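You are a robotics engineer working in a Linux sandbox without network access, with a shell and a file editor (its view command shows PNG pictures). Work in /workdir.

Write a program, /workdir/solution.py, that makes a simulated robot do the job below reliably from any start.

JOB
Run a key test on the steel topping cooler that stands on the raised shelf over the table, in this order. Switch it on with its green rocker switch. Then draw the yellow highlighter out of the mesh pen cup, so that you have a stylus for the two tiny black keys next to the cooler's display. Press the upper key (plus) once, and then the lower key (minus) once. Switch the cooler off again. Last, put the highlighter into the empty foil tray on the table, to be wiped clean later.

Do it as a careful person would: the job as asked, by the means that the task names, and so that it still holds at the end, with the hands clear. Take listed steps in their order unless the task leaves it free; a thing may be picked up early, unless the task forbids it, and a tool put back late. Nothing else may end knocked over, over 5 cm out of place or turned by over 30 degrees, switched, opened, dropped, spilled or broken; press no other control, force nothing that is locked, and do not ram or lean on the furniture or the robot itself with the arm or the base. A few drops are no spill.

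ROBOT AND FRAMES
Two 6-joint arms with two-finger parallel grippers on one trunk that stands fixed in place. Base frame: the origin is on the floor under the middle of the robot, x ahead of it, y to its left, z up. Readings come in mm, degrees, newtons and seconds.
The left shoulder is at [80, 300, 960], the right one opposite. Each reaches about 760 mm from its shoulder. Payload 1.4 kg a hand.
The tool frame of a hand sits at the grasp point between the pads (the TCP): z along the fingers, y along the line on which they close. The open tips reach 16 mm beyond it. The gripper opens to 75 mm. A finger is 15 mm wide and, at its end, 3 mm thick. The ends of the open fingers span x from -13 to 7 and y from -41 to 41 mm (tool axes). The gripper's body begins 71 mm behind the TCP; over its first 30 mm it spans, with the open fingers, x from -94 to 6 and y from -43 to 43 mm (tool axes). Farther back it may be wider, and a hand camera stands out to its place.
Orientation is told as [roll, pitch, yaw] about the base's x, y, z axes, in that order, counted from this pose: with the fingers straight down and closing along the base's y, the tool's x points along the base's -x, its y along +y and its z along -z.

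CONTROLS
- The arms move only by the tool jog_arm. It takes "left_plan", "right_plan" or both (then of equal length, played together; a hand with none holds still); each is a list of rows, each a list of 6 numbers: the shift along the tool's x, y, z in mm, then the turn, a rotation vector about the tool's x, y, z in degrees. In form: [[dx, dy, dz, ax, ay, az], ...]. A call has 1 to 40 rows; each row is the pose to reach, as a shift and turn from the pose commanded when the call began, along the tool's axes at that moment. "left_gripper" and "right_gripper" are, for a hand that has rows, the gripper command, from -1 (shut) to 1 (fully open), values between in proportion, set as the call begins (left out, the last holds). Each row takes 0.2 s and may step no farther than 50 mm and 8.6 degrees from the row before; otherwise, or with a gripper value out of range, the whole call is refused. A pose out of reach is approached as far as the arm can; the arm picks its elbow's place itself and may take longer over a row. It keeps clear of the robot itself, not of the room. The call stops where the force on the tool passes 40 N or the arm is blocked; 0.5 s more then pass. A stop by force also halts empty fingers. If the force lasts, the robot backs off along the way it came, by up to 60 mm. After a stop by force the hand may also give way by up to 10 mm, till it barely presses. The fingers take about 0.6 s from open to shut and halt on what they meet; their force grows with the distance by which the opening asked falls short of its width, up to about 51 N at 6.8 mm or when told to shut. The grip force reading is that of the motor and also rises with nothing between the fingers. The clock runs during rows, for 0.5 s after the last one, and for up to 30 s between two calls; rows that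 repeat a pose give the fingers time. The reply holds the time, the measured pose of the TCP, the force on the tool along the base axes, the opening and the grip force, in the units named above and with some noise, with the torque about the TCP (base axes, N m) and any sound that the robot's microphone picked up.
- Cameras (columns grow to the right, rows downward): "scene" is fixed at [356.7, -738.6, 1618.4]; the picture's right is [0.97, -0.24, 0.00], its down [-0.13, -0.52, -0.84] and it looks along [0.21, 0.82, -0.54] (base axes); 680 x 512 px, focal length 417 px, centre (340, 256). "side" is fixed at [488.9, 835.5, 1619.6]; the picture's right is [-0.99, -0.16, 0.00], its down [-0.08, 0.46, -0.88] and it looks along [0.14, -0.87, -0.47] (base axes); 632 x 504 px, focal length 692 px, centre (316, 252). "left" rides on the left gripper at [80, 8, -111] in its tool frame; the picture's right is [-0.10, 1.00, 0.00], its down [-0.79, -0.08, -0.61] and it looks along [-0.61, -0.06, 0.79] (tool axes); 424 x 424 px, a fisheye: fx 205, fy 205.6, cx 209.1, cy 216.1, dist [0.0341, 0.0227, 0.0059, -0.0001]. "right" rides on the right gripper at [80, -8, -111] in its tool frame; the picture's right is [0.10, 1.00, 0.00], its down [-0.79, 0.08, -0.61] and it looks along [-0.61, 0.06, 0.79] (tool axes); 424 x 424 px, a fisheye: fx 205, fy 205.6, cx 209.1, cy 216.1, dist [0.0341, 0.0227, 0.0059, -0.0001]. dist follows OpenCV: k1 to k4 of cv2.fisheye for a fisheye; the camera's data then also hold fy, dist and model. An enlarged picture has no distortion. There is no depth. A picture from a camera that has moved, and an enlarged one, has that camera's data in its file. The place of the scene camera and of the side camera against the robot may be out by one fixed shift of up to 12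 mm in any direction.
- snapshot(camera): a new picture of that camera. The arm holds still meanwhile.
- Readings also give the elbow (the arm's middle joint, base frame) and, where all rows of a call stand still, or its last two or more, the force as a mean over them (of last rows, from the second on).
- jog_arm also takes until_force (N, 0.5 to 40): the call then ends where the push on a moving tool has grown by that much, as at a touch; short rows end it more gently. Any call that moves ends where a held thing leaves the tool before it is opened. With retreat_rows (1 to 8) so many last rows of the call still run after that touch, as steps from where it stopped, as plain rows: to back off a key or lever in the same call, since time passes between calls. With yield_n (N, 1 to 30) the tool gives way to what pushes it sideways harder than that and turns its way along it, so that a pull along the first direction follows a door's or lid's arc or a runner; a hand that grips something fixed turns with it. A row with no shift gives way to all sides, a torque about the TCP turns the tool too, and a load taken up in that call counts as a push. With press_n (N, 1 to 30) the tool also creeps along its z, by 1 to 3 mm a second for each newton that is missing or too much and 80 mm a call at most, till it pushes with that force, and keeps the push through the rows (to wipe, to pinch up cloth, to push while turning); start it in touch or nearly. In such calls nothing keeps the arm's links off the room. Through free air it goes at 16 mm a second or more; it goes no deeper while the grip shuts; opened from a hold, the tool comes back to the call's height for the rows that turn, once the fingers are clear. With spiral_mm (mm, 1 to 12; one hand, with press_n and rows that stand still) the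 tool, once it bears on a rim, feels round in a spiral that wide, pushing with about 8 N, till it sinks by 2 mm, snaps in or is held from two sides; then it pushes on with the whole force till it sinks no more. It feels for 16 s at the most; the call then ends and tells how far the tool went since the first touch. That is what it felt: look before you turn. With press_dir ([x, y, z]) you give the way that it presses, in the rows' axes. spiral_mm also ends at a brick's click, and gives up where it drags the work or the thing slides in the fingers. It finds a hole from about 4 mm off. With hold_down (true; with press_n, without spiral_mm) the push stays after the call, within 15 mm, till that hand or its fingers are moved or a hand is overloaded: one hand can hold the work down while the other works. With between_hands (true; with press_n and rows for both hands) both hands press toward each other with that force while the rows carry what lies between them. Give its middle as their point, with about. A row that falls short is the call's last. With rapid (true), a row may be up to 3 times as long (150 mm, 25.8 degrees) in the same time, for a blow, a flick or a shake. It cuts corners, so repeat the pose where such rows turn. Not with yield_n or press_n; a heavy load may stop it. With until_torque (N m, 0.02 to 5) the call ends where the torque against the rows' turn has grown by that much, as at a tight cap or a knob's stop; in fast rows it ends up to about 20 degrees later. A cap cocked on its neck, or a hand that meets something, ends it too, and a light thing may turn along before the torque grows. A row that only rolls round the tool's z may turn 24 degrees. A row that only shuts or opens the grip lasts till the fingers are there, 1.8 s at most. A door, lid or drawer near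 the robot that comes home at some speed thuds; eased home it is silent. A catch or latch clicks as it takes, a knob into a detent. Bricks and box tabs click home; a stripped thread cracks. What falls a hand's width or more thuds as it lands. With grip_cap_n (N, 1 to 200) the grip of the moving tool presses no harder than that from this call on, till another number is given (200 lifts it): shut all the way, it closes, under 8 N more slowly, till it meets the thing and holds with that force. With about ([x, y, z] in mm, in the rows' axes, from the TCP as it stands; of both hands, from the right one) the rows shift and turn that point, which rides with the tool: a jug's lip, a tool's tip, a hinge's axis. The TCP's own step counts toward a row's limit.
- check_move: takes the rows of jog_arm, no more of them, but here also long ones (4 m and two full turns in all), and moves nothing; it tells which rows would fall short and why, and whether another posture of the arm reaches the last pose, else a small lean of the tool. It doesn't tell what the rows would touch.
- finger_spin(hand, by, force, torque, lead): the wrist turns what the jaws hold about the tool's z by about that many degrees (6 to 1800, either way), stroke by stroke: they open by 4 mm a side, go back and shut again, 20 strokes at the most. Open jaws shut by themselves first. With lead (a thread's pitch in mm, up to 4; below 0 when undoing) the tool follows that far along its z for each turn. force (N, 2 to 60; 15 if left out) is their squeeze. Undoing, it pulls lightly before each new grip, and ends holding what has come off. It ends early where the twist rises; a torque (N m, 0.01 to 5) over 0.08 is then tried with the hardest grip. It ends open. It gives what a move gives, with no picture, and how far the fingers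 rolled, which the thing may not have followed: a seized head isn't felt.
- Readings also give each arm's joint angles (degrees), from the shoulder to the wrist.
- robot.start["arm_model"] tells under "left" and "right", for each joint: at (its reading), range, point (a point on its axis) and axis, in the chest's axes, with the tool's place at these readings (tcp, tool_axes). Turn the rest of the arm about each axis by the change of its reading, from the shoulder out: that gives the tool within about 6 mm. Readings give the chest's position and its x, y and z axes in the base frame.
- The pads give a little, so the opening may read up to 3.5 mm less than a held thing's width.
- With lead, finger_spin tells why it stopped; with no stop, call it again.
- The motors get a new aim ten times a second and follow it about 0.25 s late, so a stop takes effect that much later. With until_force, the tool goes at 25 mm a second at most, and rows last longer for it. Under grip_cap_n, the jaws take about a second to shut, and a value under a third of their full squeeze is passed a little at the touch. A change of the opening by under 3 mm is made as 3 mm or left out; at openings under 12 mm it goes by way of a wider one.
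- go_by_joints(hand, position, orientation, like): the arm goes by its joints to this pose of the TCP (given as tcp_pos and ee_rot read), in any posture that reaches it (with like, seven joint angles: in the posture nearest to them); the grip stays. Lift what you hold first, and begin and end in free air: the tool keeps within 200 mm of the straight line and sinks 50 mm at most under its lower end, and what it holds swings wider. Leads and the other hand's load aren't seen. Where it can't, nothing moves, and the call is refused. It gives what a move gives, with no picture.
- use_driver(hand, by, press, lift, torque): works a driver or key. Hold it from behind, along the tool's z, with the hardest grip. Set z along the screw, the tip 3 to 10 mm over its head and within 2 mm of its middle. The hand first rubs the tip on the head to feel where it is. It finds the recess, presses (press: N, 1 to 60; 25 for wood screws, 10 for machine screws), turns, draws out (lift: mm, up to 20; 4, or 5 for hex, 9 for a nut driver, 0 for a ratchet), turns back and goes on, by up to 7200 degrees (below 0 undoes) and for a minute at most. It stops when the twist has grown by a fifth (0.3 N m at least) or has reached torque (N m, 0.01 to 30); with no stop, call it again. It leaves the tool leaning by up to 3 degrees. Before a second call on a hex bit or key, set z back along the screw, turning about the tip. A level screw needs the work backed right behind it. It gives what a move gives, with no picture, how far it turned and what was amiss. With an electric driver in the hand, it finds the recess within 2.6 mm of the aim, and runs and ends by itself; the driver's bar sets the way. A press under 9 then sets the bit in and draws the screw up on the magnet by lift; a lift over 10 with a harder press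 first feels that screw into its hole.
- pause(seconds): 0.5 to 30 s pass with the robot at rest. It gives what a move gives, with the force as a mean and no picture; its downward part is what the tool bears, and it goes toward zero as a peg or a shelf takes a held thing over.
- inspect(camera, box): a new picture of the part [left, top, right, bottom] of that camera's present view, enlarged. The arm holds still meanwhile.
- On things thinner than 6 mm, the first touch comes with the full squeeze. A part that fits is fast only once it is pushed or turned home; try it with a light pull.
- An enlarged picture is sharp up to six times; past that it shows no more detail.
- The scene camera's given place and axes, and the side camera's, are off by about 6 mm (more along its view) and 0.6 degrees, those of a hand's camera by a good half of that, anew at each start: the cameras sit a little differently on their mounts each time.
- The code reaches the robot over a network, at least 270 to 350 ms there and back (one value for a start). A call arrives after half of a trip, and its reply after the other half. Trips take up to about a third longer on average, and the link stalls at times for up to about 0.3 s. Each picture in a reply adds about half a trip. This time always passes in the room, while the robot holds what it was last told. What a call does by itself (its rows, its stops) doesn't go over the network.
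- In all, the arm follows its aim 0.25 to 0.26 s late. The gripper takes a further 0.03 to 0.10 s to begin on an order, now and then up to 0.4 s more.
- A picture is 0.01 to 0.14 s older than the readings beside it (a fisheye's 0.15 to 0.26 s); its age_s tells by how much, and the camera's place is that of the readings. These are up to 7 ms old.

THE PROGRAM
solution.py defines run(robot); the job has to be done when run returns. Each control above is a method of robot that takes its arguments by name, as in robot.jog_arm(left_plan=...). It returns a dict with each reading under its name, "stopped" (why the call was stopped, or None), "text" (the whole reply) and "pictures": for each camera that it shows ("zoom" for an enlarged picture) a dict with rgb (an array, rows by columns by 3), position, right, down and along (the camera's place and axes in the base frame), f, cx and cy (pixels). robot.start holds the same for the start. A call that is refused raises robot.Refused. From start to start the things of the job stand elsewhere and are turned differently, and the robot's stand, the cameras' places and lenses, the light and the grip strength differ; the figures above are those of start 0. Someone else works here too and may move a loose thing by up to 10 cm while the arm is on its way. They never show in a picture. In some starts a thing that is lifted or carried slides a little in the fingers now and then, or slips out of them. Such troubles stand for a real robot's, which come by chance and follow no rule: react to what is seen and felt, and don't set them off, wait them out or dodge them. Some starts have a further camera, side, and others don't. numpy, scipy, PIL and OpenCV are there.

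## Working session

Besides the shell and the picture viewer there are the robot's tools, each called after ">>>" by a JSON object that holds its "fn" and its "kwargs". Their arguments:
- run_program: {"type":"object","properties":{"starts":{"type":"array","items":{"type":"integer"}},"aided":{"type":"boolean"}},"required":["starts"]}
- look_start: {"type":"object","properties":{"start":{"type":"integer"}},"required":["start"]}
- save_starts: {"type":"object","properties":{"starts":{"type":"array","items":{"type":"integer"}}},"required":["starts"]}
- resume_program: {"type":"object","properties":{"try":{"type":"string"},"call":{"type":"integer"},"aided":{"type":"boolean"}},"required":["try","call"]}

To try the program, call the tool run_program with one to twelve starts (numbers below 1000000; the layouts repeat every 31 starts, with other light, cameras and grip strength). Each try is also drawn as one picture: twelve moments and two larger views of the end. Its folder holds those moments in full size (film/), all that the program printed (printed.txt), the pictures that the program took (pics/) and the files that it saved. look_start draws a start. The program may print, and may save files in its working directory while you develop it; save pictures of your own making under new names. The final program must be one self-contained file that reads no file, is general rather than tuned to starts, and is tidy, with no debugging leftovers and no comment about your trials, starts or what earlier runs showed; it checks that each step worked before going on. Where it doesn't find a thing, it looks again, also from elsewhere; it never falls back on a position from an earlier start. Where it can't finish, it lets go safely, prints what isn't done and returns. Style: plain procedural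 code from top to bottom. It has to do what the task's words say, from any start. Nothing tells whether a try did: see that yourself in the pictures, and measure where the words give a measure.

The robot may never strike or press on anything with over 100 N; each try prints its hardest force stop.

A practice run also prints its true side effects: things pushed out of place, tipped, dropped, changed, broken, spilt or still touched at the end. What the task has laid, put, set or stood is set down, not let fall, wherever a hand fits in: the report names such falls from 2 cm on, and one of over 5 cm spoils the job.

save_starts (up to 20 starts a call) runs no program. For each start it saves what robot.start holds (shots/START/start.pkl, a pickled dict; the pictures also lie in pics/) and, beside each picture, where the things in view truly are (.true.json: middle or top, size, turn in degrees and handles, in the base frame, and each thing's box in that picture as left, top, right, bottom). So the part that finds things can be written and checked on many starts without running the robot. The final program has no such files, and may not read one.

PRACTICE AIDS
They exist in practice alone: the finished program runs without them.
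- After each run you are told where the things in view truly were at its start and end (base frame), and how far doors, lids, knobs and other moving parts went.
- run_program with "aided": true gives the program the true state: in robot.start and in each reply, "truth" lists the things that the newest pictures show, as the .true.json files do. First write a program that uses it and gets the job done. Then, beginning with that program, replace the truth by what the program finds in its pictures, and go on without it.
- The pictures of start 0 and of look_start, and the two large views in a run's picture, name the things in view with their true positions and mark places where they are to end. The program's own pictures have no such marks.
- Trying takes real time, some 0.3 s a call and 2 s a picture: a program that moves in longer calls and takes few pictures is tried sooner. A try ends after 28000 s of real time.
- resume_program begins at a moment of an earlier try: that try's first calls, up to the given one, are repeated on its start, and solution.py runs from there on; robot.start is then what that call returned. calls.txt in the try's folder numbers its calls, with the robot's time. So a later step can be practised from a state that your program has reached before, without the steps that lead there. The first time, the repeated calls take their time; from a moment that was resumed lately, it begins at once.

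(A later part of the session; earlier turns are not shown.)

```bash
cd /workdir && cat src/d_fit.py src/d_pen.py src/d_tray.py src/f_panel.py
```

```text
def fit_outline(picture, image, T, parts, sigma, reaches, keep=None, trim=0.0):
    """Lay a model's outline on the edges where the image rises outward.

    sigma is the doubt about the given pose (shift and turn in the model's frame), reaches the search widths in mm.
    Gives the pose, the share of the outline that met an edge, and the pose's information matrix.
    """
    prior = T
    scale = picture["f"] / length(carry(T, np.concatenate(parts).mean(0)))
    coarse = max(1.0, scale / 2)
    for reach in reaches:
        points, normals, _ = outline(picture, T, parts, 2.5 * coarse, trim * coarse)
        uv = pixels(picture, carry(T, points))
        used = inside(picture, uv, 4) & (keep(points, uv) if keep else True)
        if used.sum() < 12:
            return T, 0.0, np.zeros((6, 6))
        edges, rise = find_edges(image, uv[used], normals[used], np.ceil(2 * reach * max(scale, 1)) / 2)
        clear = rise > max(0.3 * np.percentile(rise, 75), 1e-3)
        points, normals, edges = points[used][clear], normals[used][clear], edges[clear]

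        def misses(d):
            return np.sum((pixels(picture, carry(T @ step(d), points)) - edges) * normals, -1) / coarse

        for _ in range(5):
            miss = misses(np.zeros(6))
            slope = (misses(1e-3 * np.eye(6)) - miss).T / 1e-3
            weight = 1 / (1 + (miss / (0.4 * max(reach, 1))) ** 2)
            information = slope.T @ (slope * weight[:, None])
            pull = step_of(inv(prior) @ T) / np.square(sigma)
            T = T @ step(-np.linalg.solve(information + np.diag(1 / np.square(sigma)), slope.T @ (miss * weight) + pull))
    return T, np.sum(np.abs(misses(np.zeros(6))) < 0.8) / used.sum(), information


def pattern_match(picture, image, poses, dark, light):
    """For each pose, how well the image correlates with a pattern of dark and light points."""
    pattern = np.r_[np.zeros(len(dark)), np.ones(len(light))]
    scores = []
    for chunk in np.array_split(poses, 1 + len(poses) // 3000):
        uv = pixels(picture, carry(chunk, np.r_[dark, light]))
        seen, values = inside(picture, uv), sample(image, uv)
        mean = (values * seen).sum(1, keepdims=True) / (seen.sum(1, keepdims=True) + 1e-6)
        scores.append(unit((values - mean) * seen) @ unit(pattern - pattern.mean()))
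    return np.concatenate(scores)


# ---------------------------------------------------------------- the cooler's panel
# Its frame lies in the rocker's middle: x into the cooler, y to the left, z up.

TABLE_Z = 850.0
SHELF_Z = 1108.0
ROCKER_Z = 1250.0
ROCKER_ON = np.array([-4.6, 0.0, 8.5])
ROCKER_OFF = np.array([-4.6, 0.0, -8.5])
PLUS_KEY = np.array([-4.0, -29.5, -39.3])
MINUS_KEY = np.array([-4.0, -29.5, -58.3])
VENTS = grid([7.6], -80.8 - 14 * np.arange(9), 28.9 - 26 * np.arange(5))
PANEL_PARTS = ([grid([4.3, 7.6], [-47.7, 56.7], [-67.4, -30.7]), grid([5.7, 7.6], [-13.9, 13.9], [-16.4, 16.4])]
               + [vent + grid([0], [-2.93, 2.93], [-8.42, 8.42]) for vent in VENTS])
PANEL_DARK = np.r_[VENTS, grid([4], np.linspace(-43, 52, 12), [-63, -35]), grid([4], [-43, -15, 52], [-55, -49, -43])]
PANEL_LIGHT = np.r_[VENTS + [0, 7, 0], VENTS[:5] + [0, 14, 0], VENTS[::2] + [0, 0, 13],
                    grid([7.6], np.linspace(-43, 52, 8), [-74, -24]), grid([7.6], [-55, 62], [-62, -49, -36])]


def search_panel(picture, camera):
    """The panel's pose in the camera's frame, sought round every green spot; None if it isn't there."""
    rgb = colours(picture)
    green = (rgb[..., 1] - rgb[..., 0] > 0.15 * (rgb[..., 1] + rgb[..., 0] + 20)) & (rgb[..., 1] > rgb[..., 2] + 4)
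    gray = brightness(picture)
    for blob in blobs(green, 8):
        ray = rays(picture, blob.mean(0))
        way = camera[:3, :3] @ ray
        depths = np.geomspace(130, 1100, 130)
        depths = depths[np.abs(camera[2, 3] + depths * way[2] - ROCKER_Z) < 30 + 0.12 * depths]
        depths = depths[np.abs(np.log(np.sqrt(len(blob)) * depths / picture["f"] / 20)) < 0.6]
        if not len(depths):
            continue
        facing = np.degrees(np.arctan2(way[1], way[0]))
        trials = grid(depths, facing + np.arange(-66, 67, 6), [-4, 0, 4], np.arange(-8, 9, 2))
        R = turn(trials[:, 1:2] * UP) @ turn(trials[:, 2:3] * LEFT) @ turn(trials[:, 3:] * AHEAD)
        poses = pose(camera[:3, :3].T @ R, trials[:, :1] * ray)
        scores = pattern_match(picture, gray, poses, PANEL_DARK, PANEL_LIGHT)
        if scores.max() > 0.55:
            return poses[np.argmax(scores)]
    return None


def fit_panel(picture, guess, doubt):
    """The panel's pose in the camera's frame, up to doubt mm from a guess, with its information; or None."""
    gray = brightness(picture)
    across = axes(guess[:3, 3], [0, 1, 0])
    span = np.linspace(-doubt, doubt, 2 * int(doubt / 2.5) + 1)
    poses = shift(grid(span, span, [-doubt / 2, 0, doubt / 2]) @ across.T) @ guess
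    T = poses[np.argmax(pattern_match(picture, gray, poses, PANEL_DARK, PANEL_LIGHT))]
    T, share, information = fit_outline(picture, gray, T, PANEL_PARTS, [20, 20, 20, 5, 5, 5], (4, 3, 2, 1.2), trim=1.0)
    return (T, information) if share > 0.4 else None


# ---------------------------------------------------------------- the fingers, as their camera sees them

FINGERTIP = np.array([6.3, 0.0, 15.6])
FINGER = FINGERTIP + [[0, 0, 0], [0, 1.4, 0], [-10, 0, 0], [-10, 1.4, 0], [-18, 0, -8], [2, 0, -25], [2, 6, -25]]


def fit_fingers(picture, tool, opening):
    """Where the point midway between the fingertips lies in the camera's frame; None if they don't stand out."""
    parts = [(FINGER + [0, opening / 2, 0]) * [1, side, 1] for side in (-1, 1)]
    gray = np.log(brightness(picture) + 30)

    def near_tip(points, uv=None):
        return (points - FINGERTIP) @ [0.85, 0, 0.52] > -10.5

    points, normals, _ = outline(picture, tool, parts, 1.5)
    points, normals = points[near_tip(points)], normals[near_tip(points)]
    poses = shift(grid(np.arange(-11, 11.1, 0.7), np.arange(-11, 11.1, 0.7), np.arange(-14, 15, 2))) @ tool
    uv = pixels(picture, carry(poses, points))
    width = 1.2 * picture["f"] / 205
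    contrast = np.minimum(sample(gray, uv + width * normals) - sample(gray, uv - width * normals), 0.4).mean(1)
    T, share, _ = fit_outline(picture, brightness(picture), poses[np.argmax(contrast)], parts,
                              [8, 8, 8, 0.01, 0.01, 0.01], (1, 0.7), near_tip)
    return carry(T, FINGERTIP) if share > 0.68 else None


# ---------------------------------------------------------------- the highlighter in pictures
# Its frame lies in its middle: x across its width, y across its thickness, z along it.

PEN_HALF = np.array([12.0, 7.0, 59.0])
PEN_ROUNDING = 4.0
CORNERS = grid([-1, 1], [-1, 1], [-1, 1])


def yellowness(picture):
    """How much yellow each pixel holds, and where it is the highlighter's kind."""
    red, green, blue = np.moveaxis(colours(picture, 0.9), 2, 0)
    yellow = np.minimum(2 * green - red - blue, red - blue)
    return yellow, yellow > 0.2 * (green + blue + 40)


def yellow_patches(picture, bridge):
    """The pixels of each yellow patch, the largest first; gaps of up to bridge pixels don't part a patch."""
    mask = yellowness(picture)[1]
    joined = cv2.dilate(mask.astype(np.uint8), np.ones((int(bridge) + 1,) * 2, np.uint8))
    patches = [blob[mask[blob[:, 1], blob[:, 0]]] for blob in blobs(joined, 1)]
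    return [patch for patch in patches if len(patch) > 4 + bridge ** 2 / 2]


def graze(picture, patch):
    """A view of a patch: the eye, and the rays from it along the patch's outline."""
    hull = cv2.convexHull((patch[:, None] + CORNERS[::2, :2] / 2).reshape(-1, 2).astype(np.float32))[:, 0]
    ring = np.r_[hull, hull[:1]] @ [1, 1j]
    along = np.r_[0, np.cumsum(np.abs(np.diff(ring)))]
    ring = np.interp(np.linspace(0, along[-1], 100, endpoint=False), along, ring)
    tangent = np.roll(ring, -1) - np.roll(ring, 1)
    uv, rise = find_edges(-yellowness(picture)[0], np.c_[ring.real, ring.imag], unit(np.c_[tangent.imag, -tangent.real]), 3)
    clear = inside(picture, uv) & (rise > 0.15 * np.percentile(rise, 80))
    return (picture["pose"][:3, 3], room_rays(picture, uv[clear])) if clear.sum() > 30 else None


def passing(pen, eye, ways):
    """By how many mm each ray from the eye passes the highlighter (below 0: cuts it)."""
    eye, ways = carry(inv(pen), eye), ways @ pen[:3, :3]
    depth = np.full(len(ways), length(eye))
    for span in (60, 8):
        depths = depth[:, None] + np.linspace(-span, span, 17)
        gap = box_distance(eye + depths[..., None] * ways[:, None], PEN_HALF - PEN_ROUNDING)
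        depth = depths[np.arange(len(ways)), gap.argmin(1)]
    return gap.min(1) - PEN_ROUNDING


def overhang(pen, eye, ways):
    """By how many mm the highlighter stands out beyond a view's outline, in directions all round."""
    frame = axes(ways.mean(0), ways[0])
    around = turn(np.arange(0, 360, 12)[:, None] * UP)[:, :2, 0].T
    seen, corners = ways @ frame, (carry(pen, CORNERS * (PEN_HALF - PEN_ROUNDING)) - eye) @ frame
    return (corners[..., :2] @ around + PEN_ROUNDING - corners[..., 2:] * (seen[:, :2] @ around / seen[:, 2:]).max(0)).max(-2)


def fit_pen(views, guess, sigma):
    """The pose that fits the views, the last one best; the fit's cost; and the share of the worst view that fits."""
    def gaps(x, measure):
        slips = np.r_[x[6:], 0, 0, 0].reshape(-1, 3)
        return [measure(guess @ step(x[:6]), eye + slip, ways) / (0.2 + length(eye - guess[:3, 3]) / 1000)
                for (eye, ways), slip in zip(views, slips)]

    def misses(x, measure, soft, weight):
        gap = np.concatenate(gaps(x, measure))
        return np.r_[weight * soft * np.sign(gap) * np.sqrt(np.log1p(np.square(gap / soft))), x / doubt]

    doubt = np.r_[sigma, np.full(3 * len(views) - 3, 2.0)]
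    x = np.zeros(len(doubt))
    for stage in ((overhang, 10, 0.2), (passing, 5, 0.5), (passing, 1.5, 0.5)):
        result = least_squares(misses, x, x_scale=np.minimum(doubt, 3), ftol=1e-3, max_nfev=25, args=stage)
        x = result.x
    return guess @ step(x[:6]), result.cost, min(np.mean(np.abs(gap) < 2.5) for gap in gaps(x, passing))


def search_pen(views):
    """The highlighter's pose, whether it leans in its cup or lies on the table or the shelf; None if nothing fits."""
    yaws = turn(np.arange(0, 360, 10)[:, None] * UP)
    rests = [(TABLE_Z + 64, turn(17 * LEFT)), (TABLE_Z + 54, turn(35 * AHEAD)), (TABLE_Z + 28, turn(68 * AHEAD)),
             (TABLE_Z + 7, turn(90 * AHEAD)), (TABLE_Z + 12, turn(90 * LEFT)), (SHELF_Z + 7, turn(90 * AHEAD))]
    guesses = []
    for z, R in rests:
        middle = np.mean([eye + ways.mean(0) * abs((z - eye[2]) / ways[:, 2].mean()) for eye, ways in views], 0)
        poses = pose(yaws[:, None] @ R, middle + grid(np.arange(-18, 19, 6), np.arange(-18, 19, 6), [0])).reshape(-1, 4, 4)
        misses = sum(np.abs(overhang(poses, *view)).mean(1) for view in views)
        guesses.append((misses.min(), poses[misses.argmin()]))
    doubt = 10 if len(views) > 1 else 5
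    fits = [fit_pen(views, T, [doubt] * 6) for _, T in sorted(guesses, key=lambda guess: guess[0])[:3]]
    pen, _, share = min(fits, key=lambda fit: fit[1])
    return pen if share > 0.55 else None


# ---------------------------------------------------------------- the tray in pictures
# Its frame lies in the middle of its floor, x along it.

TRAY_RIM = np.array([99.0, 64.0, 42.0])
TRAY_FLOOR = np.array([80.0, 45.0])


def search_tray(picture, frame, spread):
    """The tray's pose, up to spread (x, y) from a frame on the table, and how plainly its rim shows (0 to 1)."""
    cell = 1.5
    half = int((length(spread) + 125) / cell)
    size = 2 * half + 1
    cells = grid([0], np.arange(-half, half + 1), np.arange(-half, half + 1))[:, ::-1] * cell
    uv = pixels(picture, carry(inv(picture["pose"]) @ frame, cells + TRAY_RIM * UP)).reshape(size, size, 2)
    top = cv2.remap(np.log(colours(picture) + 30), uv.astype(np.float32), None, cv2.INTER_CUBIC)
    down, across = np.gradient(cv2.GaussianBlur(top, (0, 0), 0.6), axis=(0, 1))
    doubled = ndimage.gaussian_filter(((across + 1j * down) ** 2).mean(2), 1.0) * inside(picture, uv, 4)
    strength, heading = np.abs(doubled) / (np.abs(doubled) + 0.012 ** 2), np.angle(doubled)
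    allowed = (box_distance(cells[:, :2], spread) < 0).reshape(size, size).astype(np.float32)
    best = (frame, 0.0)
    for yaw in np.arange(-90, 90, 1.5):
        level = cv2.getRotationMatrix2D((half, half), yaw, 1)
        agree = np.cos(heading - np.float32(np.radians(2 * yaw)))
        score = cv2.warpAffine(allowed, level, (size, size))
        for axis, sign in ((0, 1), (1, -1)):
            edges = cv2.warpAffine(strength * cv2.pow(np.maximum(sign * agree, 0), 6), level, (size, size))
            side = ndimage.uniform_filter1d(edges, int(2 * (TRAY_RIM[1 - axis] - 16) / cell), axis)
            side = ndimage.maximum_filter1d(side, 3, 1 - axis).clip(0)
            away = round(TRAY_RIM[axis] / cell)
            score = score * np.roll(side, away, 1 - axis) * np.roll(side, -away, 1 - axis)
        if score.max() ** 0.25 > best[1]:
            best = (frame @ pose(turn(yaw * UP), [0, 0, 0]) @ shift(cells[score.argmax()]), score.max() ** 0.25)
    return best


# ---------------------------------------------------------------- finding the cooler

def lookout(rig, hand, bearing=0.0):
    """A drawn-in posture with the camera facing the room."""
    return np.array([bearing * rig[hand]["signs"][0], -35, 118, 17, 90, 0])


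def withdraw(rig, hand):
    if np.abs(joints(rig, hand) - lookout(rig, hand)).max() > 8:
        travel(rig, hand, lookout(rig, hand))


def raise_hands(rig):
    for hand in HANDS:
        anchor(rig, hand)
    for hand in HANDS:
        T = tool_pose(rig, hand)
        if T[2, 3] < ABOVE_THINGS:
            glide(rig, hand, pose(turn([0, -25, 0]) @ T[:3, :3], T[:3, 3] + [-10, 0, 170]), 25)
        withdraw(rig, hand)


def sight_panel(rig, hand, doubt=8.0, learn=True):
    """Measure the panel with a hand's camera. Gives the tool's pose as the panel tells it, or None."""
    picture = photograph(rig, hand)
    guess = inv(picture["pose"]) @ rig["panel"]
    if doubt > 20:
        guess, doubt = search_panel(picture, picture["pose"]), 8.0
        if guess is None:
            return None
    if opening(rig, hand) > 60:
        tips = fit_fingers(picture, inv(rig[hand]["mount"]), opening(rig, hand))
        rig[hand]["fingertips"] += [] if tips is None else [tips]
    if length(guess[:3, 3]) > 330:
        picture = photograph(rig, hand, carry(picture["pose"] @ guess, np.concatenate(PANEL_PARTS)))
    found = fit_panel(picture, guess, doubt)
    if found is None:
        return None
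    seen, information = found
    if learn:
        spread = 4 * np.linalg.inv(information + 1e-4 * np.eye(6)) + np.diag(np.square([1, 1, 1, 0.25, 0.25, 0.25]))
        weight = np.linalg.cholesky(np.linalg.inv(spread)).T
        rig["sights"].append((hand, joints(rig, hand) - rig[hand]["offsets"], seen, weight))
        calibrate(rig)
    return rig["panel"] @ inv(mount(rig, hand) @ seen)


def find_panel(rig):
    for hand, bearing in (("left", 0), ("right", 0), ("left", 45), ("right", -45), ("left", -35), ("right", 35),
                          ("left", 20), ("right", -20), ("left", 75), ("right", -75)):
        travel(rig, hand, lookout(rig, hand, bearing))
        picture = photograph(rig, hand)
        seen = search_panel(picture, picture["pose"])
        if seen is not None:
            rig["panel"] = picture["pose"] @ seen
            if sight_panel(rig, hand, 15) is not None:
                return
            rig["panel"] = None
    raise Stuck("the cooler's panel was not found")


def learn_arm(rig, hand):
    """Look at the panel from several postures, which tells the arm's true joint angles and its camera's place."""
    middle = carry(rig["panel"], [0, -50, -30])
    toward = unit((middle - rig[hand]["foot"]) * [1, 1, 0])
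    distance = length((middle - rig[hand]["foot"])[:2])
    seen = 0
    for back, height, pitch, swing, roll in ((230, 0, 20, 0, 0), (180, -110, 5, -20, -60), (150, 10, -10, 0, -90),
                                             (170, -20, -5, 20, 70), (140, -30, -12, 0, 0)):
        R = turn(swing * UP) @ axes(toward, np.cross(UP, toward)) @ turn([0, pitch, 0]) @ turn([0, 0, roll])
        backs = back + np.arange(0, 700, 10.0)
        reach = np.minimum(distance, 760) - backs
        places = np.c_[rig[hand]["foot"][:2] + reach[:, None] * toward[:2], np.full(len(backs), middle[2] + height)]
        best = best_pose(rig, hand, pose(R, places), np.where(reach > 300, backs, np.inf), 45, high=True)
        if best is not None:
            travel(rig, hand, pose(R, places[best]))
            seen += sight_panel(rig, hand, 40 if seen < 2 else 15) is not None
    if seen < 2:
        raise Stuck("the panel could not be measured")
```

```bash
cd /workdir && cat src/g_pen.py src/h_press.py
```

```text
# ---------------------------------------------------------------- taking the highlighter
# A grasp is told by which end it is near, its spin round the highlighter and a twist off that spin,
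# its distance from the middle, and the slant between the fingers and the highlighter.

END, SPIN, TWIST, OFFSET, SLANT = grid([0, 180], [0, 90, 180, 270], [0, -14, 14], [0, 18, 36, 47], np.arange(0, 136, 5)).T
GRASPS = (pose(turn(END[:, None] * AHEAD) @ turn((SPIN + TWIST)[:, None] * UP), [0, 0, 0])
          @ pose(turn(-SLANT[:, None] * LEFT), -OFFSET[:, None] * UP) @ shift(-9 * np.clip(SLANT / 30 - 1.3, 0, 1)[:, None] * UP))
FOR_PRESSING = np.abs(TWIST) / 4 + np.where((OFFSET == 47) & (SLANT <= 50), np.abs(SLANT - 22) / 10 + SPIN % 180 / 30, 100)
FOR_LAYING = np.abs(TWIST) / 4 + np.where((OFFSET < 47) & (np.abs(SLANT - 90) <= 30), OFFSET / 25 + np.abs(SLANT - 90) / 30, 100)


def note_pen(rig, pen):
    """Remember where the loose highlighter is and, if it leans on the rim of its cup, where that stands."""
    rig["pen"] = pen
    up = pen[:3, 2] * np.sign(pen[2, 2])
    if up[2] > 0.7:
        rim = pen[:3, 3] + up * (TABLE_Z + 98 - pen[2, 3]) / up[2]
        rig["cup"] = shift(rim - 24 * unit(up * [1, 1, 0]) - 98 * UP)


def find_pen(rig):
    for camera in viewpoints(rig):
        picture = photograph(rig, camera)
        eye = picture["pose"][:3, 3]
        for patch in yellow_patches(picture, 4):
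            way = room_rays(picture, patch.mean(0))
            spot = eye + way * (TABLE_Z + 50 - eye[2]) / min(way[2], -0.05)
            if box_distance(carry(inv(rig["panel"]), spot)[:2] - [0, -200], [400, 700]) > 0:
                continue
            zoom = photograph(rig, camera, spot + 70 * CORNERS)
            for part in yellow_patches(zoom, 7 * zoom["f"] / length(spot - eye))[:2]:
                view = graze(zoom, part)
                pen = search_pen([view]) if view else None
                if pen is not None:
                    return note_pen(rig, pen)
    raise Stuck("the highlighter was not found")


def view_pen(rig, hand, guess, doubt):
    """A view of the highlighter through a hand's camera, if it lies within doubt mm of the guess."""
    picture = photograph(rig, hand, carry(guess, CORNERS * (PEN_HALF + doubt / 2)))
    eye = picture["pose"][:3, 3]
    patches = [patch for patch in yellow_patches(picture, 7 * picture["f"] / length(guess[:3, 3] - eye))
               if passing(guess, eye, room_rays(picture, patch.mean(0, keepdims=True)))[0] < doubt]
    view = patches and graze(picture, np.concatenate([patch for patch in patches if len(patch) > 0.1 * len(patches[0])]))
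    if not view:
        raise Stuck("the highlighter isn't where it was")
    return view


def measure_grasp(rig):
    """See how the highlighter sits between the pads, which keep two of its faces square and centred."""
    hand = rig["holder"]
    across = np.round(rig["grasp"][1, :3] / np.abs(rig["grasp"][1, :3]).max() * 0.51)
    R = rig["grasp"][:3, :3]
    guess = tool_pose(rig, hand) @ pose(turn(np.degrees(np.cross(R @ across, LEFT))) @ R, rig["grasp"][:3, 3] * [1, 0, 1])
    sigma = np.r_[np.where(across, 0.4, 5), np.where(across, 8, 0.4)]
    pen, _, share = fit_pen([view_pen(rig, hand, guess, 25)], guess, sigma)
    if share < 0.5:
        raise Stuck("the highlighter doesn't sit square in the fingers")
    rig["grasp"] = inv(tool_pose(rig, hand)) @ pen


def close_on_pen(rig, hand, pen, number, views, sigma, play):
    """Come up to the highlighter by eye, with so much play on either side, and shut the fingers on it."""
    width = 2 * PEN_HALF[int(SPIN[number] % 180 == 0)]
    set_fingers(rig, hand, width + 2 * play)
    glide(rig, hand, pen @ GRASPS[number] @ shift(-60 * UP))
    for back in (34, 0, 0, 0, None):
        seen, _, share = fit_pen(views + [view_pen(rig, hand, pen, 20)], pen, sigma)
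        if share < 0.45 or length(seen[:3, 3] - pen[:3, 3]) > 25:
            raise Stuck("the highlighter has moved")
        pen = seen
        if back is None or length(step_of(inv(tool_pose(rig, hand)) @ pen @ GRASPS[number])[:3]) < 2.5:
            break
        glide(rig, hand, pen @ GRASPS[number] @ shift(-back * UP), 6)
    set_fingers(rig, hand, 0)
    if not 9 < opening(rig, hand) < 27:
        set_fingers(rig, hand, width + 2 * play)
        raise Stuck("the fingers missed the highlighter")
    return inv(tool_pose(rig, hand)) @ pen


def plan_pick(rig, hand, wishes):
    """The number of the best grasp on the loose highlighter, or None; and the way to lift it."""
    along = rig["pen"][:3, 2]
    lift = shift(112 * unit(UP + 0.8 * along * along[2]))
    poses = rig["pen"] @ GRASPS
    cost = wishes + strain(inverse(rig[hand], lift @ poses)[1]) + np.where(poses[:, 2, 2] < -0.3, 0, np.inf)
    return best_pose(rig, hand, poses, cost + np.abs(SLANT - 90 + 70 * abs(along[2])) / 60, 4, width=40), lift


def pick_up(rig, hand, wishes):
    """Pick the loose highlighter up: with this hand if it gets a grasp as wished, else with any that reaches it."""
    number = plan_pick(rig, hand, wishes)[0]
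    if (number is None or wishes[number] >= 100) and plan_pick(rig, other(hand), wishes)[0] is not None:
        hand = other(hand)
    elif number is None:
        hand = nearer_hand(rig, rig["pen"])
    withdraw(rig, other(hand))
    set_fingers(rig, hand, 75)
    views = []
    for bearing in (-36, 36):
        if not aim_camera(rig, hand, rig["pen"][:3, 3], 230, bearing):
            raise Stuck("the highlighter is out of reach")
        views.append(view_pen(rig, hand, rig["pen"], 70))
    pen = search_pen(views)
    if pen is None:
        raise Stuck("the highlighter could not be measured")
    note_pen(rig, pen)
    number, lift = plan_pick(rig, hand, wishes)
    if number is None:
        raise Stuck("no grasp reaches the highlighter")
    above = pen @ GRASPS[number] @ shift(-60 * UP)
    travel(rig, hand, shift(max(ABOVE_THINGS + 20 - above[2, 3], 0) * UP) @ above)
    grasp = close_on_pen(rig, hand, pen, number, views, [8] * 6, 9)
    rig.update(holder=hand, grasp=grasp, pen=None)
    glide(rig, hand, lift @ tool_pose(rig, hand))
    measure_grasp(rig)


def hand_over(rig, wishes):
    """Pass the highlighter to the other hand, above the table, into a grasp as wished."""
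    giver, taker, random = rig["holder"], other(rig["holder"]), rig["random"]
    back = shift(-60 * UP)
    places = random.uniform([-420, -850, -220], [-150, 0, -100], (60000, 3))
    pens = rig["panel"] @ pose(Rotation.from_quat(random.normal(size=(60000, 4))).as_matrix(), places)
    giving, spare = inverse(rig[giver], pens @ inv(rig["grasp"]))
    leaving, spare_after = inverse(rig[giver], pens @ inv(rig["grasp"]) @ back)
    cost = 2 * strain(np.minimum(spare, spare_after)) + np.maximum(-230 - places[:, 0], 0) / 25 + places[:, 2] / 100
    usable = np.isfinite(cost) & (length(pens[:, :3, 3] - rig[taker]["foot"]) < 820)
    spots, numbers = random.choice(np.flatnonzero(usable), 120000), random.choice(np.flatnonzero(wishes < wishes.min() + 3.2), 120000)
    taking, spare = inverse(rig[taker], pens[spots] @ GRASPS[numbers])
    coming, spare_before = inverse(rig[taker], pens[spots] @ GRASPS[numbers] @ back)

    def roomy(part):
        tests = ((taker, taking[part], giving[spots[part]]), (taker, coming[part], giving[spots[part]]),
                 (giver, giving[spots[part]], taking[part]))
        return np.all([gaps(rig, hand, q, 50, beside, high=True).min(-1) > 12 for hand, q, beside in tests], 0)

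    best = cheapest(cost[spots] + wishes[numbers] + 2 * strain(np.minimum(spare, spare_before)), roomy)
    if best is None:
        raise Stuck("the hands can't meet to pass the highlighter")
    withdraw(rig, taker)
    set_fingers(rig, taker, 50)
    travel(rig, giver, giving[spots[best]])
    travel(rig, taker, coming[best])
    planned = rig["grasp"]
    measure_grasp(rig)
    if length(carry(planned, CORNERS * PEN_HALF) - carry(rig["grasp"], CORNERS * PEN_HALF)).max() > 15:
        raise Stuck("the highlighter has slid in the fingers")
    grasp = close_on_pen(rig, taker, tool_pose(rig, giver) @ rig["grasp"], numbers[best], [], [5, 5, 5, 2, 2, 1], 13)
    set_fingers(rig, giver, 50)
    rig.update(holder=taker, grasp=grasp)
    glide(rig, giver, tool_pose(rig, giver) @ back)
    withdraw(rig, giver)
    measure_grasp(rig)


# ---------------------------------------------------------------- pressing

def stylus(rig, hand):
    """The frame, in the tool's, of the end that presses (z along it, x across its wide side), and half its width."""
    if rig["holder"] != hand:
        return shift([1, 0, 16]), 5.0
    ends = [rig["grasp"] @ pose(turn(flip * AHEAD), [0, 0, 0]) @ shift(PEN_HALF * UP) for flip in (0, 180)]
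    return max(ends, key=lambda end: length(end[:3, 3])), PEN_HALF[0] - PEN_ROUNDING


def plan_press(rig, hand, spot):
    """The tool's pose with the stylus on a spot of the panel, its wide side level; None if there is none."""
    end, half = stylus(rig, hand)
    most = 20 if rig["holder"] == hand else 32
    slants = np.arange(-most, most + 1, 2)
    yaw, pitch, roll, side = grid(slants, slants, [-16, -8, 0, 8, 16], [-90, 90]).T
    R = turn(yaw[:, None] * UP) @ turn(pitch[:, None] * LEFT) @ FINGERS_AHEAD @ turn((roll + side)[:, None] * UP)
    poses = rig["panel"] @ pose(R, spot - half * np.abs(R[:, :1, 0]) * AHEAD) @ inv(end)
    deeper = inverse(rig[hand], shift(3 * rig["panel"][:3, 0]) @ poses)[1]
    best = best_pose(rig, hand, poses, np.hypot(yaw, pitch) / 6 + np.abs(roll) / 10 + strain(deeper), 2)
    return None if best is None else poses[best]


def push_joints(arm, q, point, move):
    """The joints' turns that move a point of the tool so far, or else press it that way with the least strain."""
    J = jacobian(arm, q, point)
    return (J / STIFFNESS).T @ np.linalg.solve((J / STIFFNESS) @ J.T + 0.005 * np.eye(3), move)


def press(rig, hand, spot):
    """Bring the stylus to a spot of the panel by eye, and press ever harder till it clicks. True if it went home."""
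    arm, inward = rig[hand], rig["panel"][:3, 0]
    T = plan_press(rig, hand, spot)
    if T is None:
        raise Stuck("the panel is out of reach")
    planned = T @ stylus(rig, hand)[0]
    travel(rig, hand, shift(-45 * inward) @ T)
    for gap in (16, 5, 5, 5, 5, None):
        if rig["holder"]:
            measure_grasp(rig)
        end, seen = stylus(rig, hand)[0], sight_panel(rig, hand, learn=False)
        if seen is None:
            raise Stuck("the panel is hidden")
        miss = (planned - seen @ end)[:3, 3]
        if np.all(np.abs(miss @ rig["panel"][:3, :3]) < [9, 4, 2]):
            break
        if gap is None:
            raise Stuck("the stylus doesn't come to its place")
        if gap > 10:
            glide(rig, hand, tool_pose(rig, hand) @ inv(seen) @ shift(-gap * inward) @ planned @ inv(end), 5)
        else:
            follow(rig, hand, [joints(rig, hand) + push_joints(arm, joints(rig, hand), end[:3, 3], miss - gap * inward)], 8)
    ready, before = joints(rig, hand), tool_pose(rig, hand)

    def stroke(depth):
        return past_friction(rig, hand, [ready, ready + push_joints(arm, ready, end[:3, 3], miss + depth * inward)])

    rig["heard"] = ""
    command(rig, hand, stroke(3), 8)
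    for depth in (7, 10, 13, 16, 19, 22):
        command(rig, hand, stroke(depth)[-1:], 4)
        drift = (((tool_pose(rig, hand) - before) @ end)[:3, 3] - miss) @ rig["panel"][:3, :3]
        on_spot = np.all(np.abs(drift) < [11, 9, 5])
        if "click" in rig["heard"] or not on_spot:
            break
    command(rig, hand, stroke(depth + 2 * on_spot)[-1:] + stroke(0)[-1:], 4)
    glide(rig, hand, shift(-40 * inward) @ before, 6)
    return "click" in rig["heard"] or on_spot


def display_lit(rig, hand):
    window = carry(rig["panel"], grid([0], np.arange(-4, 46), np.arange(-60, -37)))
    picture = photograph(rig, hand, window)
    uv = pixels(picture, carry(inv(picture["pose"]), window))
    red, green, _ = (sample(channel, uv) for channel in np.moveaxis(colours(picture), 2, 0))
    return np.mean((red > 1.4 * green) & (red > green + 55)) > 0.03


def take_stylus(rig, spot=PLUS_KEY):
    """Get the highlighter into the hand nearer the panel, held so that it can press a spot."""
    hand = nearer_hand(rig, rig["panel"])
    if not rig["holder"]:
        find_pen(rig)
        pick_up(rig, hand, FOR_PRESSING)
    for _ in range(3):
        if rig["holder"] == hand and stylus(rig, hand)[0][2, 3] > 55 and plan_press(rig, hand, spot) is not None:
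            return withdraw(rig, other(hand))
        hand_over(rig, FOR_PRESSING)
    raise Stuck("the highlighter can't be held for pressing")


def switch(rig, on):
    """Flip the rocker: with the shut fingers if the hand is empty and reaches it, else with the highlighter."""
    hand, spot = nearer_hand(rig, rig["panel"]), ROCKER_ON if on else ROCKER_OFF
    if not rig["holder"]:
        set_fingers(rig, hand, 0)
    if rig["holder"] or rig["setbacks"] >= 3 or plan_press(rig, hand, spot) is None:
        take_stylus(rig, spot)
    press(rig, hand, spot)
    if display_lit(rig, hand) != on:
        raise Stuck("the rocker didn't flip")


def press_key(rig, key):
    """Press a key once, aiming a little away from its neighbour."""
    spot = key + 2 * unit(2 * key - PLUS_KEY - MINUS_KEY)
    if "click" not in rig["heard"]:
        take_stylus(rig, spot)
        if not press(rig, rig["holder"], spot):
            raise Stuck("the highlighter slid off the key")
```

```bash
cd /workdir && cat src/i_tray.py src/z_run.py dev/dbg.py mk.sh lv.py pv.py; ls runs
```

```text
# ---------------------------------------------------------------- laying the highlighter down

def on_table(rig, x, y):
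    """A frame on the table top at this place of the panel's frame."""
    return rig["panel"] @ shift([x, y, TABLE_Z - rig["panel"][2, 3]])


def sight_tray(rig, camera, guess, doubt, least=0.62):
    """Measure the tray, up to doubt mm from a guess. False if it isn't there."""
    picture = photograph(rig, camera, carry(guess, CORNERS * (TRAY_RIM + [doubt, doubt, 0])))
    tray, plain = search_tray(picture, guess, [doubt, doubt])
    if plain > least:
        rig["tray"] = tray
    return plain > least


def find_tray(rig):
    for camera in viewpoints(rig):
        guess, _ = search_tray(photograph(rig, camera), on_table(rig, -110, -380), [190, 380])
        if sight_tray(rig, camera, guess, 40):
            return
    raise Stuck("the tray was not found")


def plan_laying(rig, frame, spread, steepest):
    """The tool's pose that rests the held highlighter on a level floor, within spread (x, y) of a frame; or None."""
    count, random = 60000, rig["random"]
    yaw, face = random.uniform(0, 360, (count, 1)), random.integers(0, 4, (count, 1))
    tilt, rock = random.uniform(-1, 1, (2, count, 1)) ** 3 * [[[steepest]], [[35]]]
    R = turn(yaw * UP) @ turn((90 + tilt) * LEFT) @ turn((90 * face + rock) * UP)
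    extent = np.abs(R) @ (PEN_HALF - PEN_ROUNDING) + PEN_ROUNDING
    aside = random.uniform(-1, 1, (count, 2)) * (spread - extent[:, :2])
    poses = frame @ pose(R, np.c_[aside, extent[:, 2]]) @ inv(rig["grasp"])
    margin = (spread - extent[:, :2] - np.abs(aside)).min(1)
    cost = (np.abs(tilt) / 4 + np.abs(rock) / 12)[:, 0] + np.where(margin > 0, -np.minimum(margin, 20) / 10, np.inf)
    cost += strain(inverse(rig[rig["holder"]], shift(70 * UP) @ poses)[1])
    best = best_pose(rig, rig["holder"], poses, cost, 5, width=opening(rig, rig["holder"]) + 14)
    return None if best is None else poses[best]


def hover(rig, hand, T):
    """Travel to a place above a pose, clear of all loose things, drawn in as far as the arm's reach asks."""
    inward = np.arange(0, 200, 5.0)
    poses = shift(140 * UP + inward[:, None] * unit((rig[hand]["foot"] - T[:3, 3]) * [1, 1, 0])) @ T
    best = best_pose(rig, hand, poses, inward / 10, 5)
    if best is None:
        raise Stuck("there is no room above the place")
    travel(rig, hand, poses[best])


def set_down(rig, T):
    """Lower the highlighter till it rests at this pose of the tool, let go and lift the hand off."""
    hand, start = rig["holder"], tool_pose(rig, rig["holder"])
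    glide(rig, hand, shift(60 * UP) @ T)
    glide(rig, hand, shift(-8 * UP) @ T, 5, learn=False)
    set_fingers(rig, hand, opening(rig, hand) + 14)
    rig["holder"] = None
    glide(rig, hand, shift(60 * UP) @ T, 7)
    glide(rig, hand, start)
    rig["pen"] = T @ rig["grasp"]


def lies_in_tray(rig):
    """Look at the loose highlighter and the tray together."""
    hand = nearer_hand(rig, rig["tray"])
    if length((rig["pen"] - rig["tray"])[:3, 3]) > 150 or not aim_camera(rig, hand, rig["tray"][:3, 3], 320):
        return False
    pen = search_pen([view_pen(rig, hand, rig["pen"], 60)])
    if pen is None or not sight_tray(rig, hand, rig["tray"], 60):
        raise Stuck("the highlighter and the tray can't both be seen")
    return np.all(np.abs(carry(inv(rig["tray"]) @ pen, grid([0], [0], [-57, 57]))) < TRAY_RIM - 2)


def put_in_tray(rig):
    if rig["setbacks"]:
        find_tray(rig)
    hand = nearer_hand(rig, rig["tray"])
    if not rig["holder"]:
        find_pen(rig)
        if lies_in_tray(rig):
            return
        pick_up(rig, hand, FOR_LAYING)

    def plan():
        return plan_laying(rig, rig["tray"], TRAY_FLOOR, 12)

    looker = hand if rig["holder"] != hand else rig["holder"]
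    if not (aim_camera(rig, looker, rig["tray"][:3, 3], 340) and sight_tray(rig, looker, rig["tray"], 110)):
        raise Stuck("the tray isn't where it was")
    for _ in range(2):
        if plan() is None:
            hand_over(rig, FOR_PRESSING if rig["holder"] == hand else FOR_LAYING)
    withdraw(rig, other(rig["holder"]))
    T = plan()
    if T is None:
        raise Stuck("the tray is out of reach")
    hover(rig, rig["holder"], T)
    place = inv(rig["tray"]) @ T @ rig["grasp"]
    measure_grasp(rig)
    if not sight_tray(rig, rig["holder"], rig["tray"], 25, 0.45):
        raise Stuck("the tray isn't where it was")
    set_down(rig, rig["tray"] @ place @ inv(rig["grasp"]))
    if not lies_in_tray(rig):
        raise Stuck("the highlighter doesn't lie in the tray")


# ---------------------------------------------------------------- the job

def get_ready(rig):
    """Find the cooler, the highlighter and the tray, and calibrate both arms on the cooler's panel."""
    raise_hands(rig)
    find_panel(rig)
    first = nearer_hand(rig, rig["panel"])
    for hand in (first, other(first)):
        withdraw(rig, other(hand))
        learn_arm(rig, hand)
    clear_hands(rig)
    find_pen(rig)
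    find_tray(rig)


def clear_hands(rig):
    for hand in HANDS:
        withdraw(rig, hand)


def back_off(rig):
    """After a setback, draw each hand back from what it is near, and take the empty ones out of the way."""
    for hand in sorted(HANDS, key=lambda hand: hand == rig["holder"]):
        if gaps(rig, hand, joints(rig, hand)).min() < 30:
            glide(rig, hand, tool_pose(rig, hand) @ shift(-60 * UP))
        if hand != rig["holder"]:
            withdraw(rig, hand)


def let_go(rig):
    """Set a held highlighter down on a free part of the table."""
    if rig["holder"]:
        T = plan_laying(rig, on_table(rig, -190, -300), np.array([90, 400]), 50)
        if T is None:
            raise Stuck("there is no place to set the highlighter down")
        hand = rig["holder"]
        hover(rig, hand, T)
        set_down(rig, T)
    clear_hands(rig)


def attempt(rig, action, *arguments):
    """Do a step, starting it anew after a setback. False if it fails again and again."""
    rig["heard"] = ""
    for rig["setbacks"] in range(8):
        try:
            if rig["setbacks"]:
                back_off(rig)
            action(rig, *arguments)
            return True
        except (Stuck, rig["robot"].Refused) as trouble:
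            print("Setback:", trouble)
    return False


def run(robot):
    rig = new_rig(robot)
    steps = [("find the things", get_ready), ("switch the cooler on", switch, True),
             ("draw the highlighter", take_stylus), ("press plus", press_key, PLUS_KEY),
             ("press minus", press_key, MINUS_KEY), ("switch the cooler off", switch, False),
             ("put the highlighter into the tray", put_in_tray), ("take the hands away", clear_hands)]
    while steps and attempt(rig, *steps[0][1:]):
        steps.pop(0)
    if steps:
        attempt(rig, let_go)
        print("Not done:", ", ".join(entry[0] for entry in steps))

# ---- dev only
import pickle, time, sys
np.set_printoptions(suppress=True, linewidth=200, precision=1)
LOG = []; TRUTH = {}; TRACE = []
def say(*a):
    TRACE.append(' '.join(str(x) for x in a))
def _who(n=2):
    f = sys._getframe(n); out = []
    while f and f.f_code.co_name != 'run':
        if not f.f_code.co_name.startswith(('_', '<')): out.append(f.f_code.co_name)
        f = f.f_back
    return '<'.join(dict.fromkeys(out[:4]))
_photograph = photograph
def photograph(rig, camera, *a, **k):
    p = _photograph(rig, camera, *a, **k)
    say('  pic', len(LOG), camera, _who())
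    LOG.append((sys._getframe(1).f_code.co_name, dict(pictures={camera: p}, rig={k: (dict(v) if k in HANDS else v) for k, v in rig.items() if k not in ('robot', 'sights', 'reading')}, reading={k: v for k, v in rig['reading'].items() if k != 'pictures'})))
    return p
_jog = jog
def jog(rig, hand, rows, width=None, **options):
    r = _jog(rig, hand, rows, width, **options)
    extra = [l for l in r['text'].split('\n') if not l.startswith(('left_', 'right_', 'chest', 'clock', 'left joints', 'right joints'))]
    if extra or r['stopped']: say('!!! [%.0fs]' % r['clock'], hand, extra, r['stopped'], _who())
    if width is not None: say('  fingers', hand, width, '->', opening(rig, hand))
    return r
_follow = follow
def follow(rig, hand, postures, *a, **k):
    _follow(rig, hand, postures, *a, **k)
    say('  [%.0fs]' % rig['reading']['clock'], hand, _who(), 'q', np.asarray(postures[-1]).round(), 'miss', tool_pose(rig, hand)[:3, 3] - forward(rig[hand], postures[-1])[:3, 3], 'spring', (100 * spring(rig, hand)).round().astype(int))
_fit_pen = fit_pen
def fit_pen(views, guess, sigma):
    r = _fit_pen(views, guess, sigma)
    say('    fit_pen', len(views), step_of(inv(guess) @ r[0]), '%.1f %.2f' % r[1:], r[0][:3, 3], 'tilt %.0f' % angle(r[0][:3, 2], UP))
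    return r
_measure_grasp = measure_grasp
def measure_grasp(rig):
    _measure_grasp(rig); g = rig['grasp']
    say('    grasp', g[:3, 3], 'slant %.1f' % np.degrees(np.arctan2(g[0, 2], g[2, 2])), 'ends', carry(g, [0, 0, 59]), carry(g, [0, 0, -59]), 'w', opening(rig, rig['holder']))
def savelog():
    pickle.dump(LOG, open('log.pkl', 'wb')); open('trace.txt', 'w').write('\n'.join(TRACE) + '\n')
_search_tray = search_tray
def search_tray(p, frame, spread):
    r = _search_tray(p, frame, spread); say('    tray', step_of(r[0])[[0, 1, 5]], 'moved', step_of(inv(frame) @ r[0])[[0, 1, 5]], '%.2f' % r[1]); return r
_command = command
def command(rig, hand, aims, *a):
    _command(rig, hand, aims, *a); f = sys._getframe(1)
    if f.f_code.co_name == 'press':
        L = f.f_locals; say('    stroke', L.get('depth'), 'miss', L['miss'] @ rig['panel'][:3, :3], 'drift', (((tool_pose(rig, hand) - L['before']) @ L['end'])[:3, 3] - L['miss']) @ rig['panel'][:3, :3])
_attempt = attempt
def attempt(rig, action, *a):
    say('=====', action.__name__, *a); r = _attempt(rig, action, *a)
    if action is get_ready: say('panel', step_of(rig['panel']), len(rig['sights']), [(rig[h]['offsets'], rig[h]['mount_error'], len(rig[h]['fingertips'])) for h in HANDS])
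    return r
_print = print
def print(*a, **k):
    say('#####', *a); _print(*a, **k)
_run = run
def run(robot):
    try: _run(robot)
    finally: savelog()
#!/bin/bash
# ./mk.sh  -> dev build (with logging);  ./mk.sh final -> clean build
if [ "$1" = final ]; then cat src/*.py > solution.py; else cat src/*.py dev/dbg.py "$@" > solution.py; fi
import sys,pickle,cv2
from mont import mont
def pics(run):
    L=pickle.load(open(run+'/log.pkl','rb')); out=[]
    for i,(t,r) in enumerate(L):
        for c,p in (r.get('pictures') or {}).items(): out.append((i,t,c,p))
    return out
if __name__=='__main__':
    P=pics(sys.argv[1]); cols=int(sys.argv[2]); sc=float(sys.argv[3])
    if len(sys.argv)>4: P=[P[int(k)] for k in sys.argv[4:]]
    mont([p[3]['rgb'][:,:,::-1].copy() for p in P],'v/a.png',cols,sc,[f'{p[0]} {p[1]} {p[2]}' for p in P])
# pv.py RUN cols scale idx... : pictures with the yellow outline drawn
import sys,lv
from solution import *
from mont import mont
P=lv.pics(sys.argv[1]); ims=[];lab=[]
for k in sys.argv[4:]:
    i,t,c,p=P[int(k)]; im=p['rgb'][:,:,::-1].copy(); m=yellowness(p)[1].astype(np.uint8)
    cv2.drawContours(im,cv2.findContours(m,cv2.RETR_LIST,cv2.CHAIN_APPROX_NONE)[0],-1,(255,0,0),1)
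    ps=yellow_patches(p,12)
    v=ps and graze(p,np.concatenate([x for x in ps if len(x)>.1*len(ps[0])]))
    if v:
        for uv in pixels(p,v[1]@p['pose'][:3,:3]): cv2.circle(im,tuple(np.round(uv*8).astype(int)),10,(0,0,255),-1,cv2.LINE_AA,3)
    ims.append(im);lab.append(f'{i} {t} {c}')
mont(ims,'v/a.png',int(sys.argv[2]),float(sys.argv[3]),lab)
003_start0
004_start1
004_start2
004_start3
004_start30
004_start4
004_start5
005_start5
006_start5
006_start9
007_start4
007_start5
008_start5
009_start5
010_start0
010_start1
010_start13
010_start4
```

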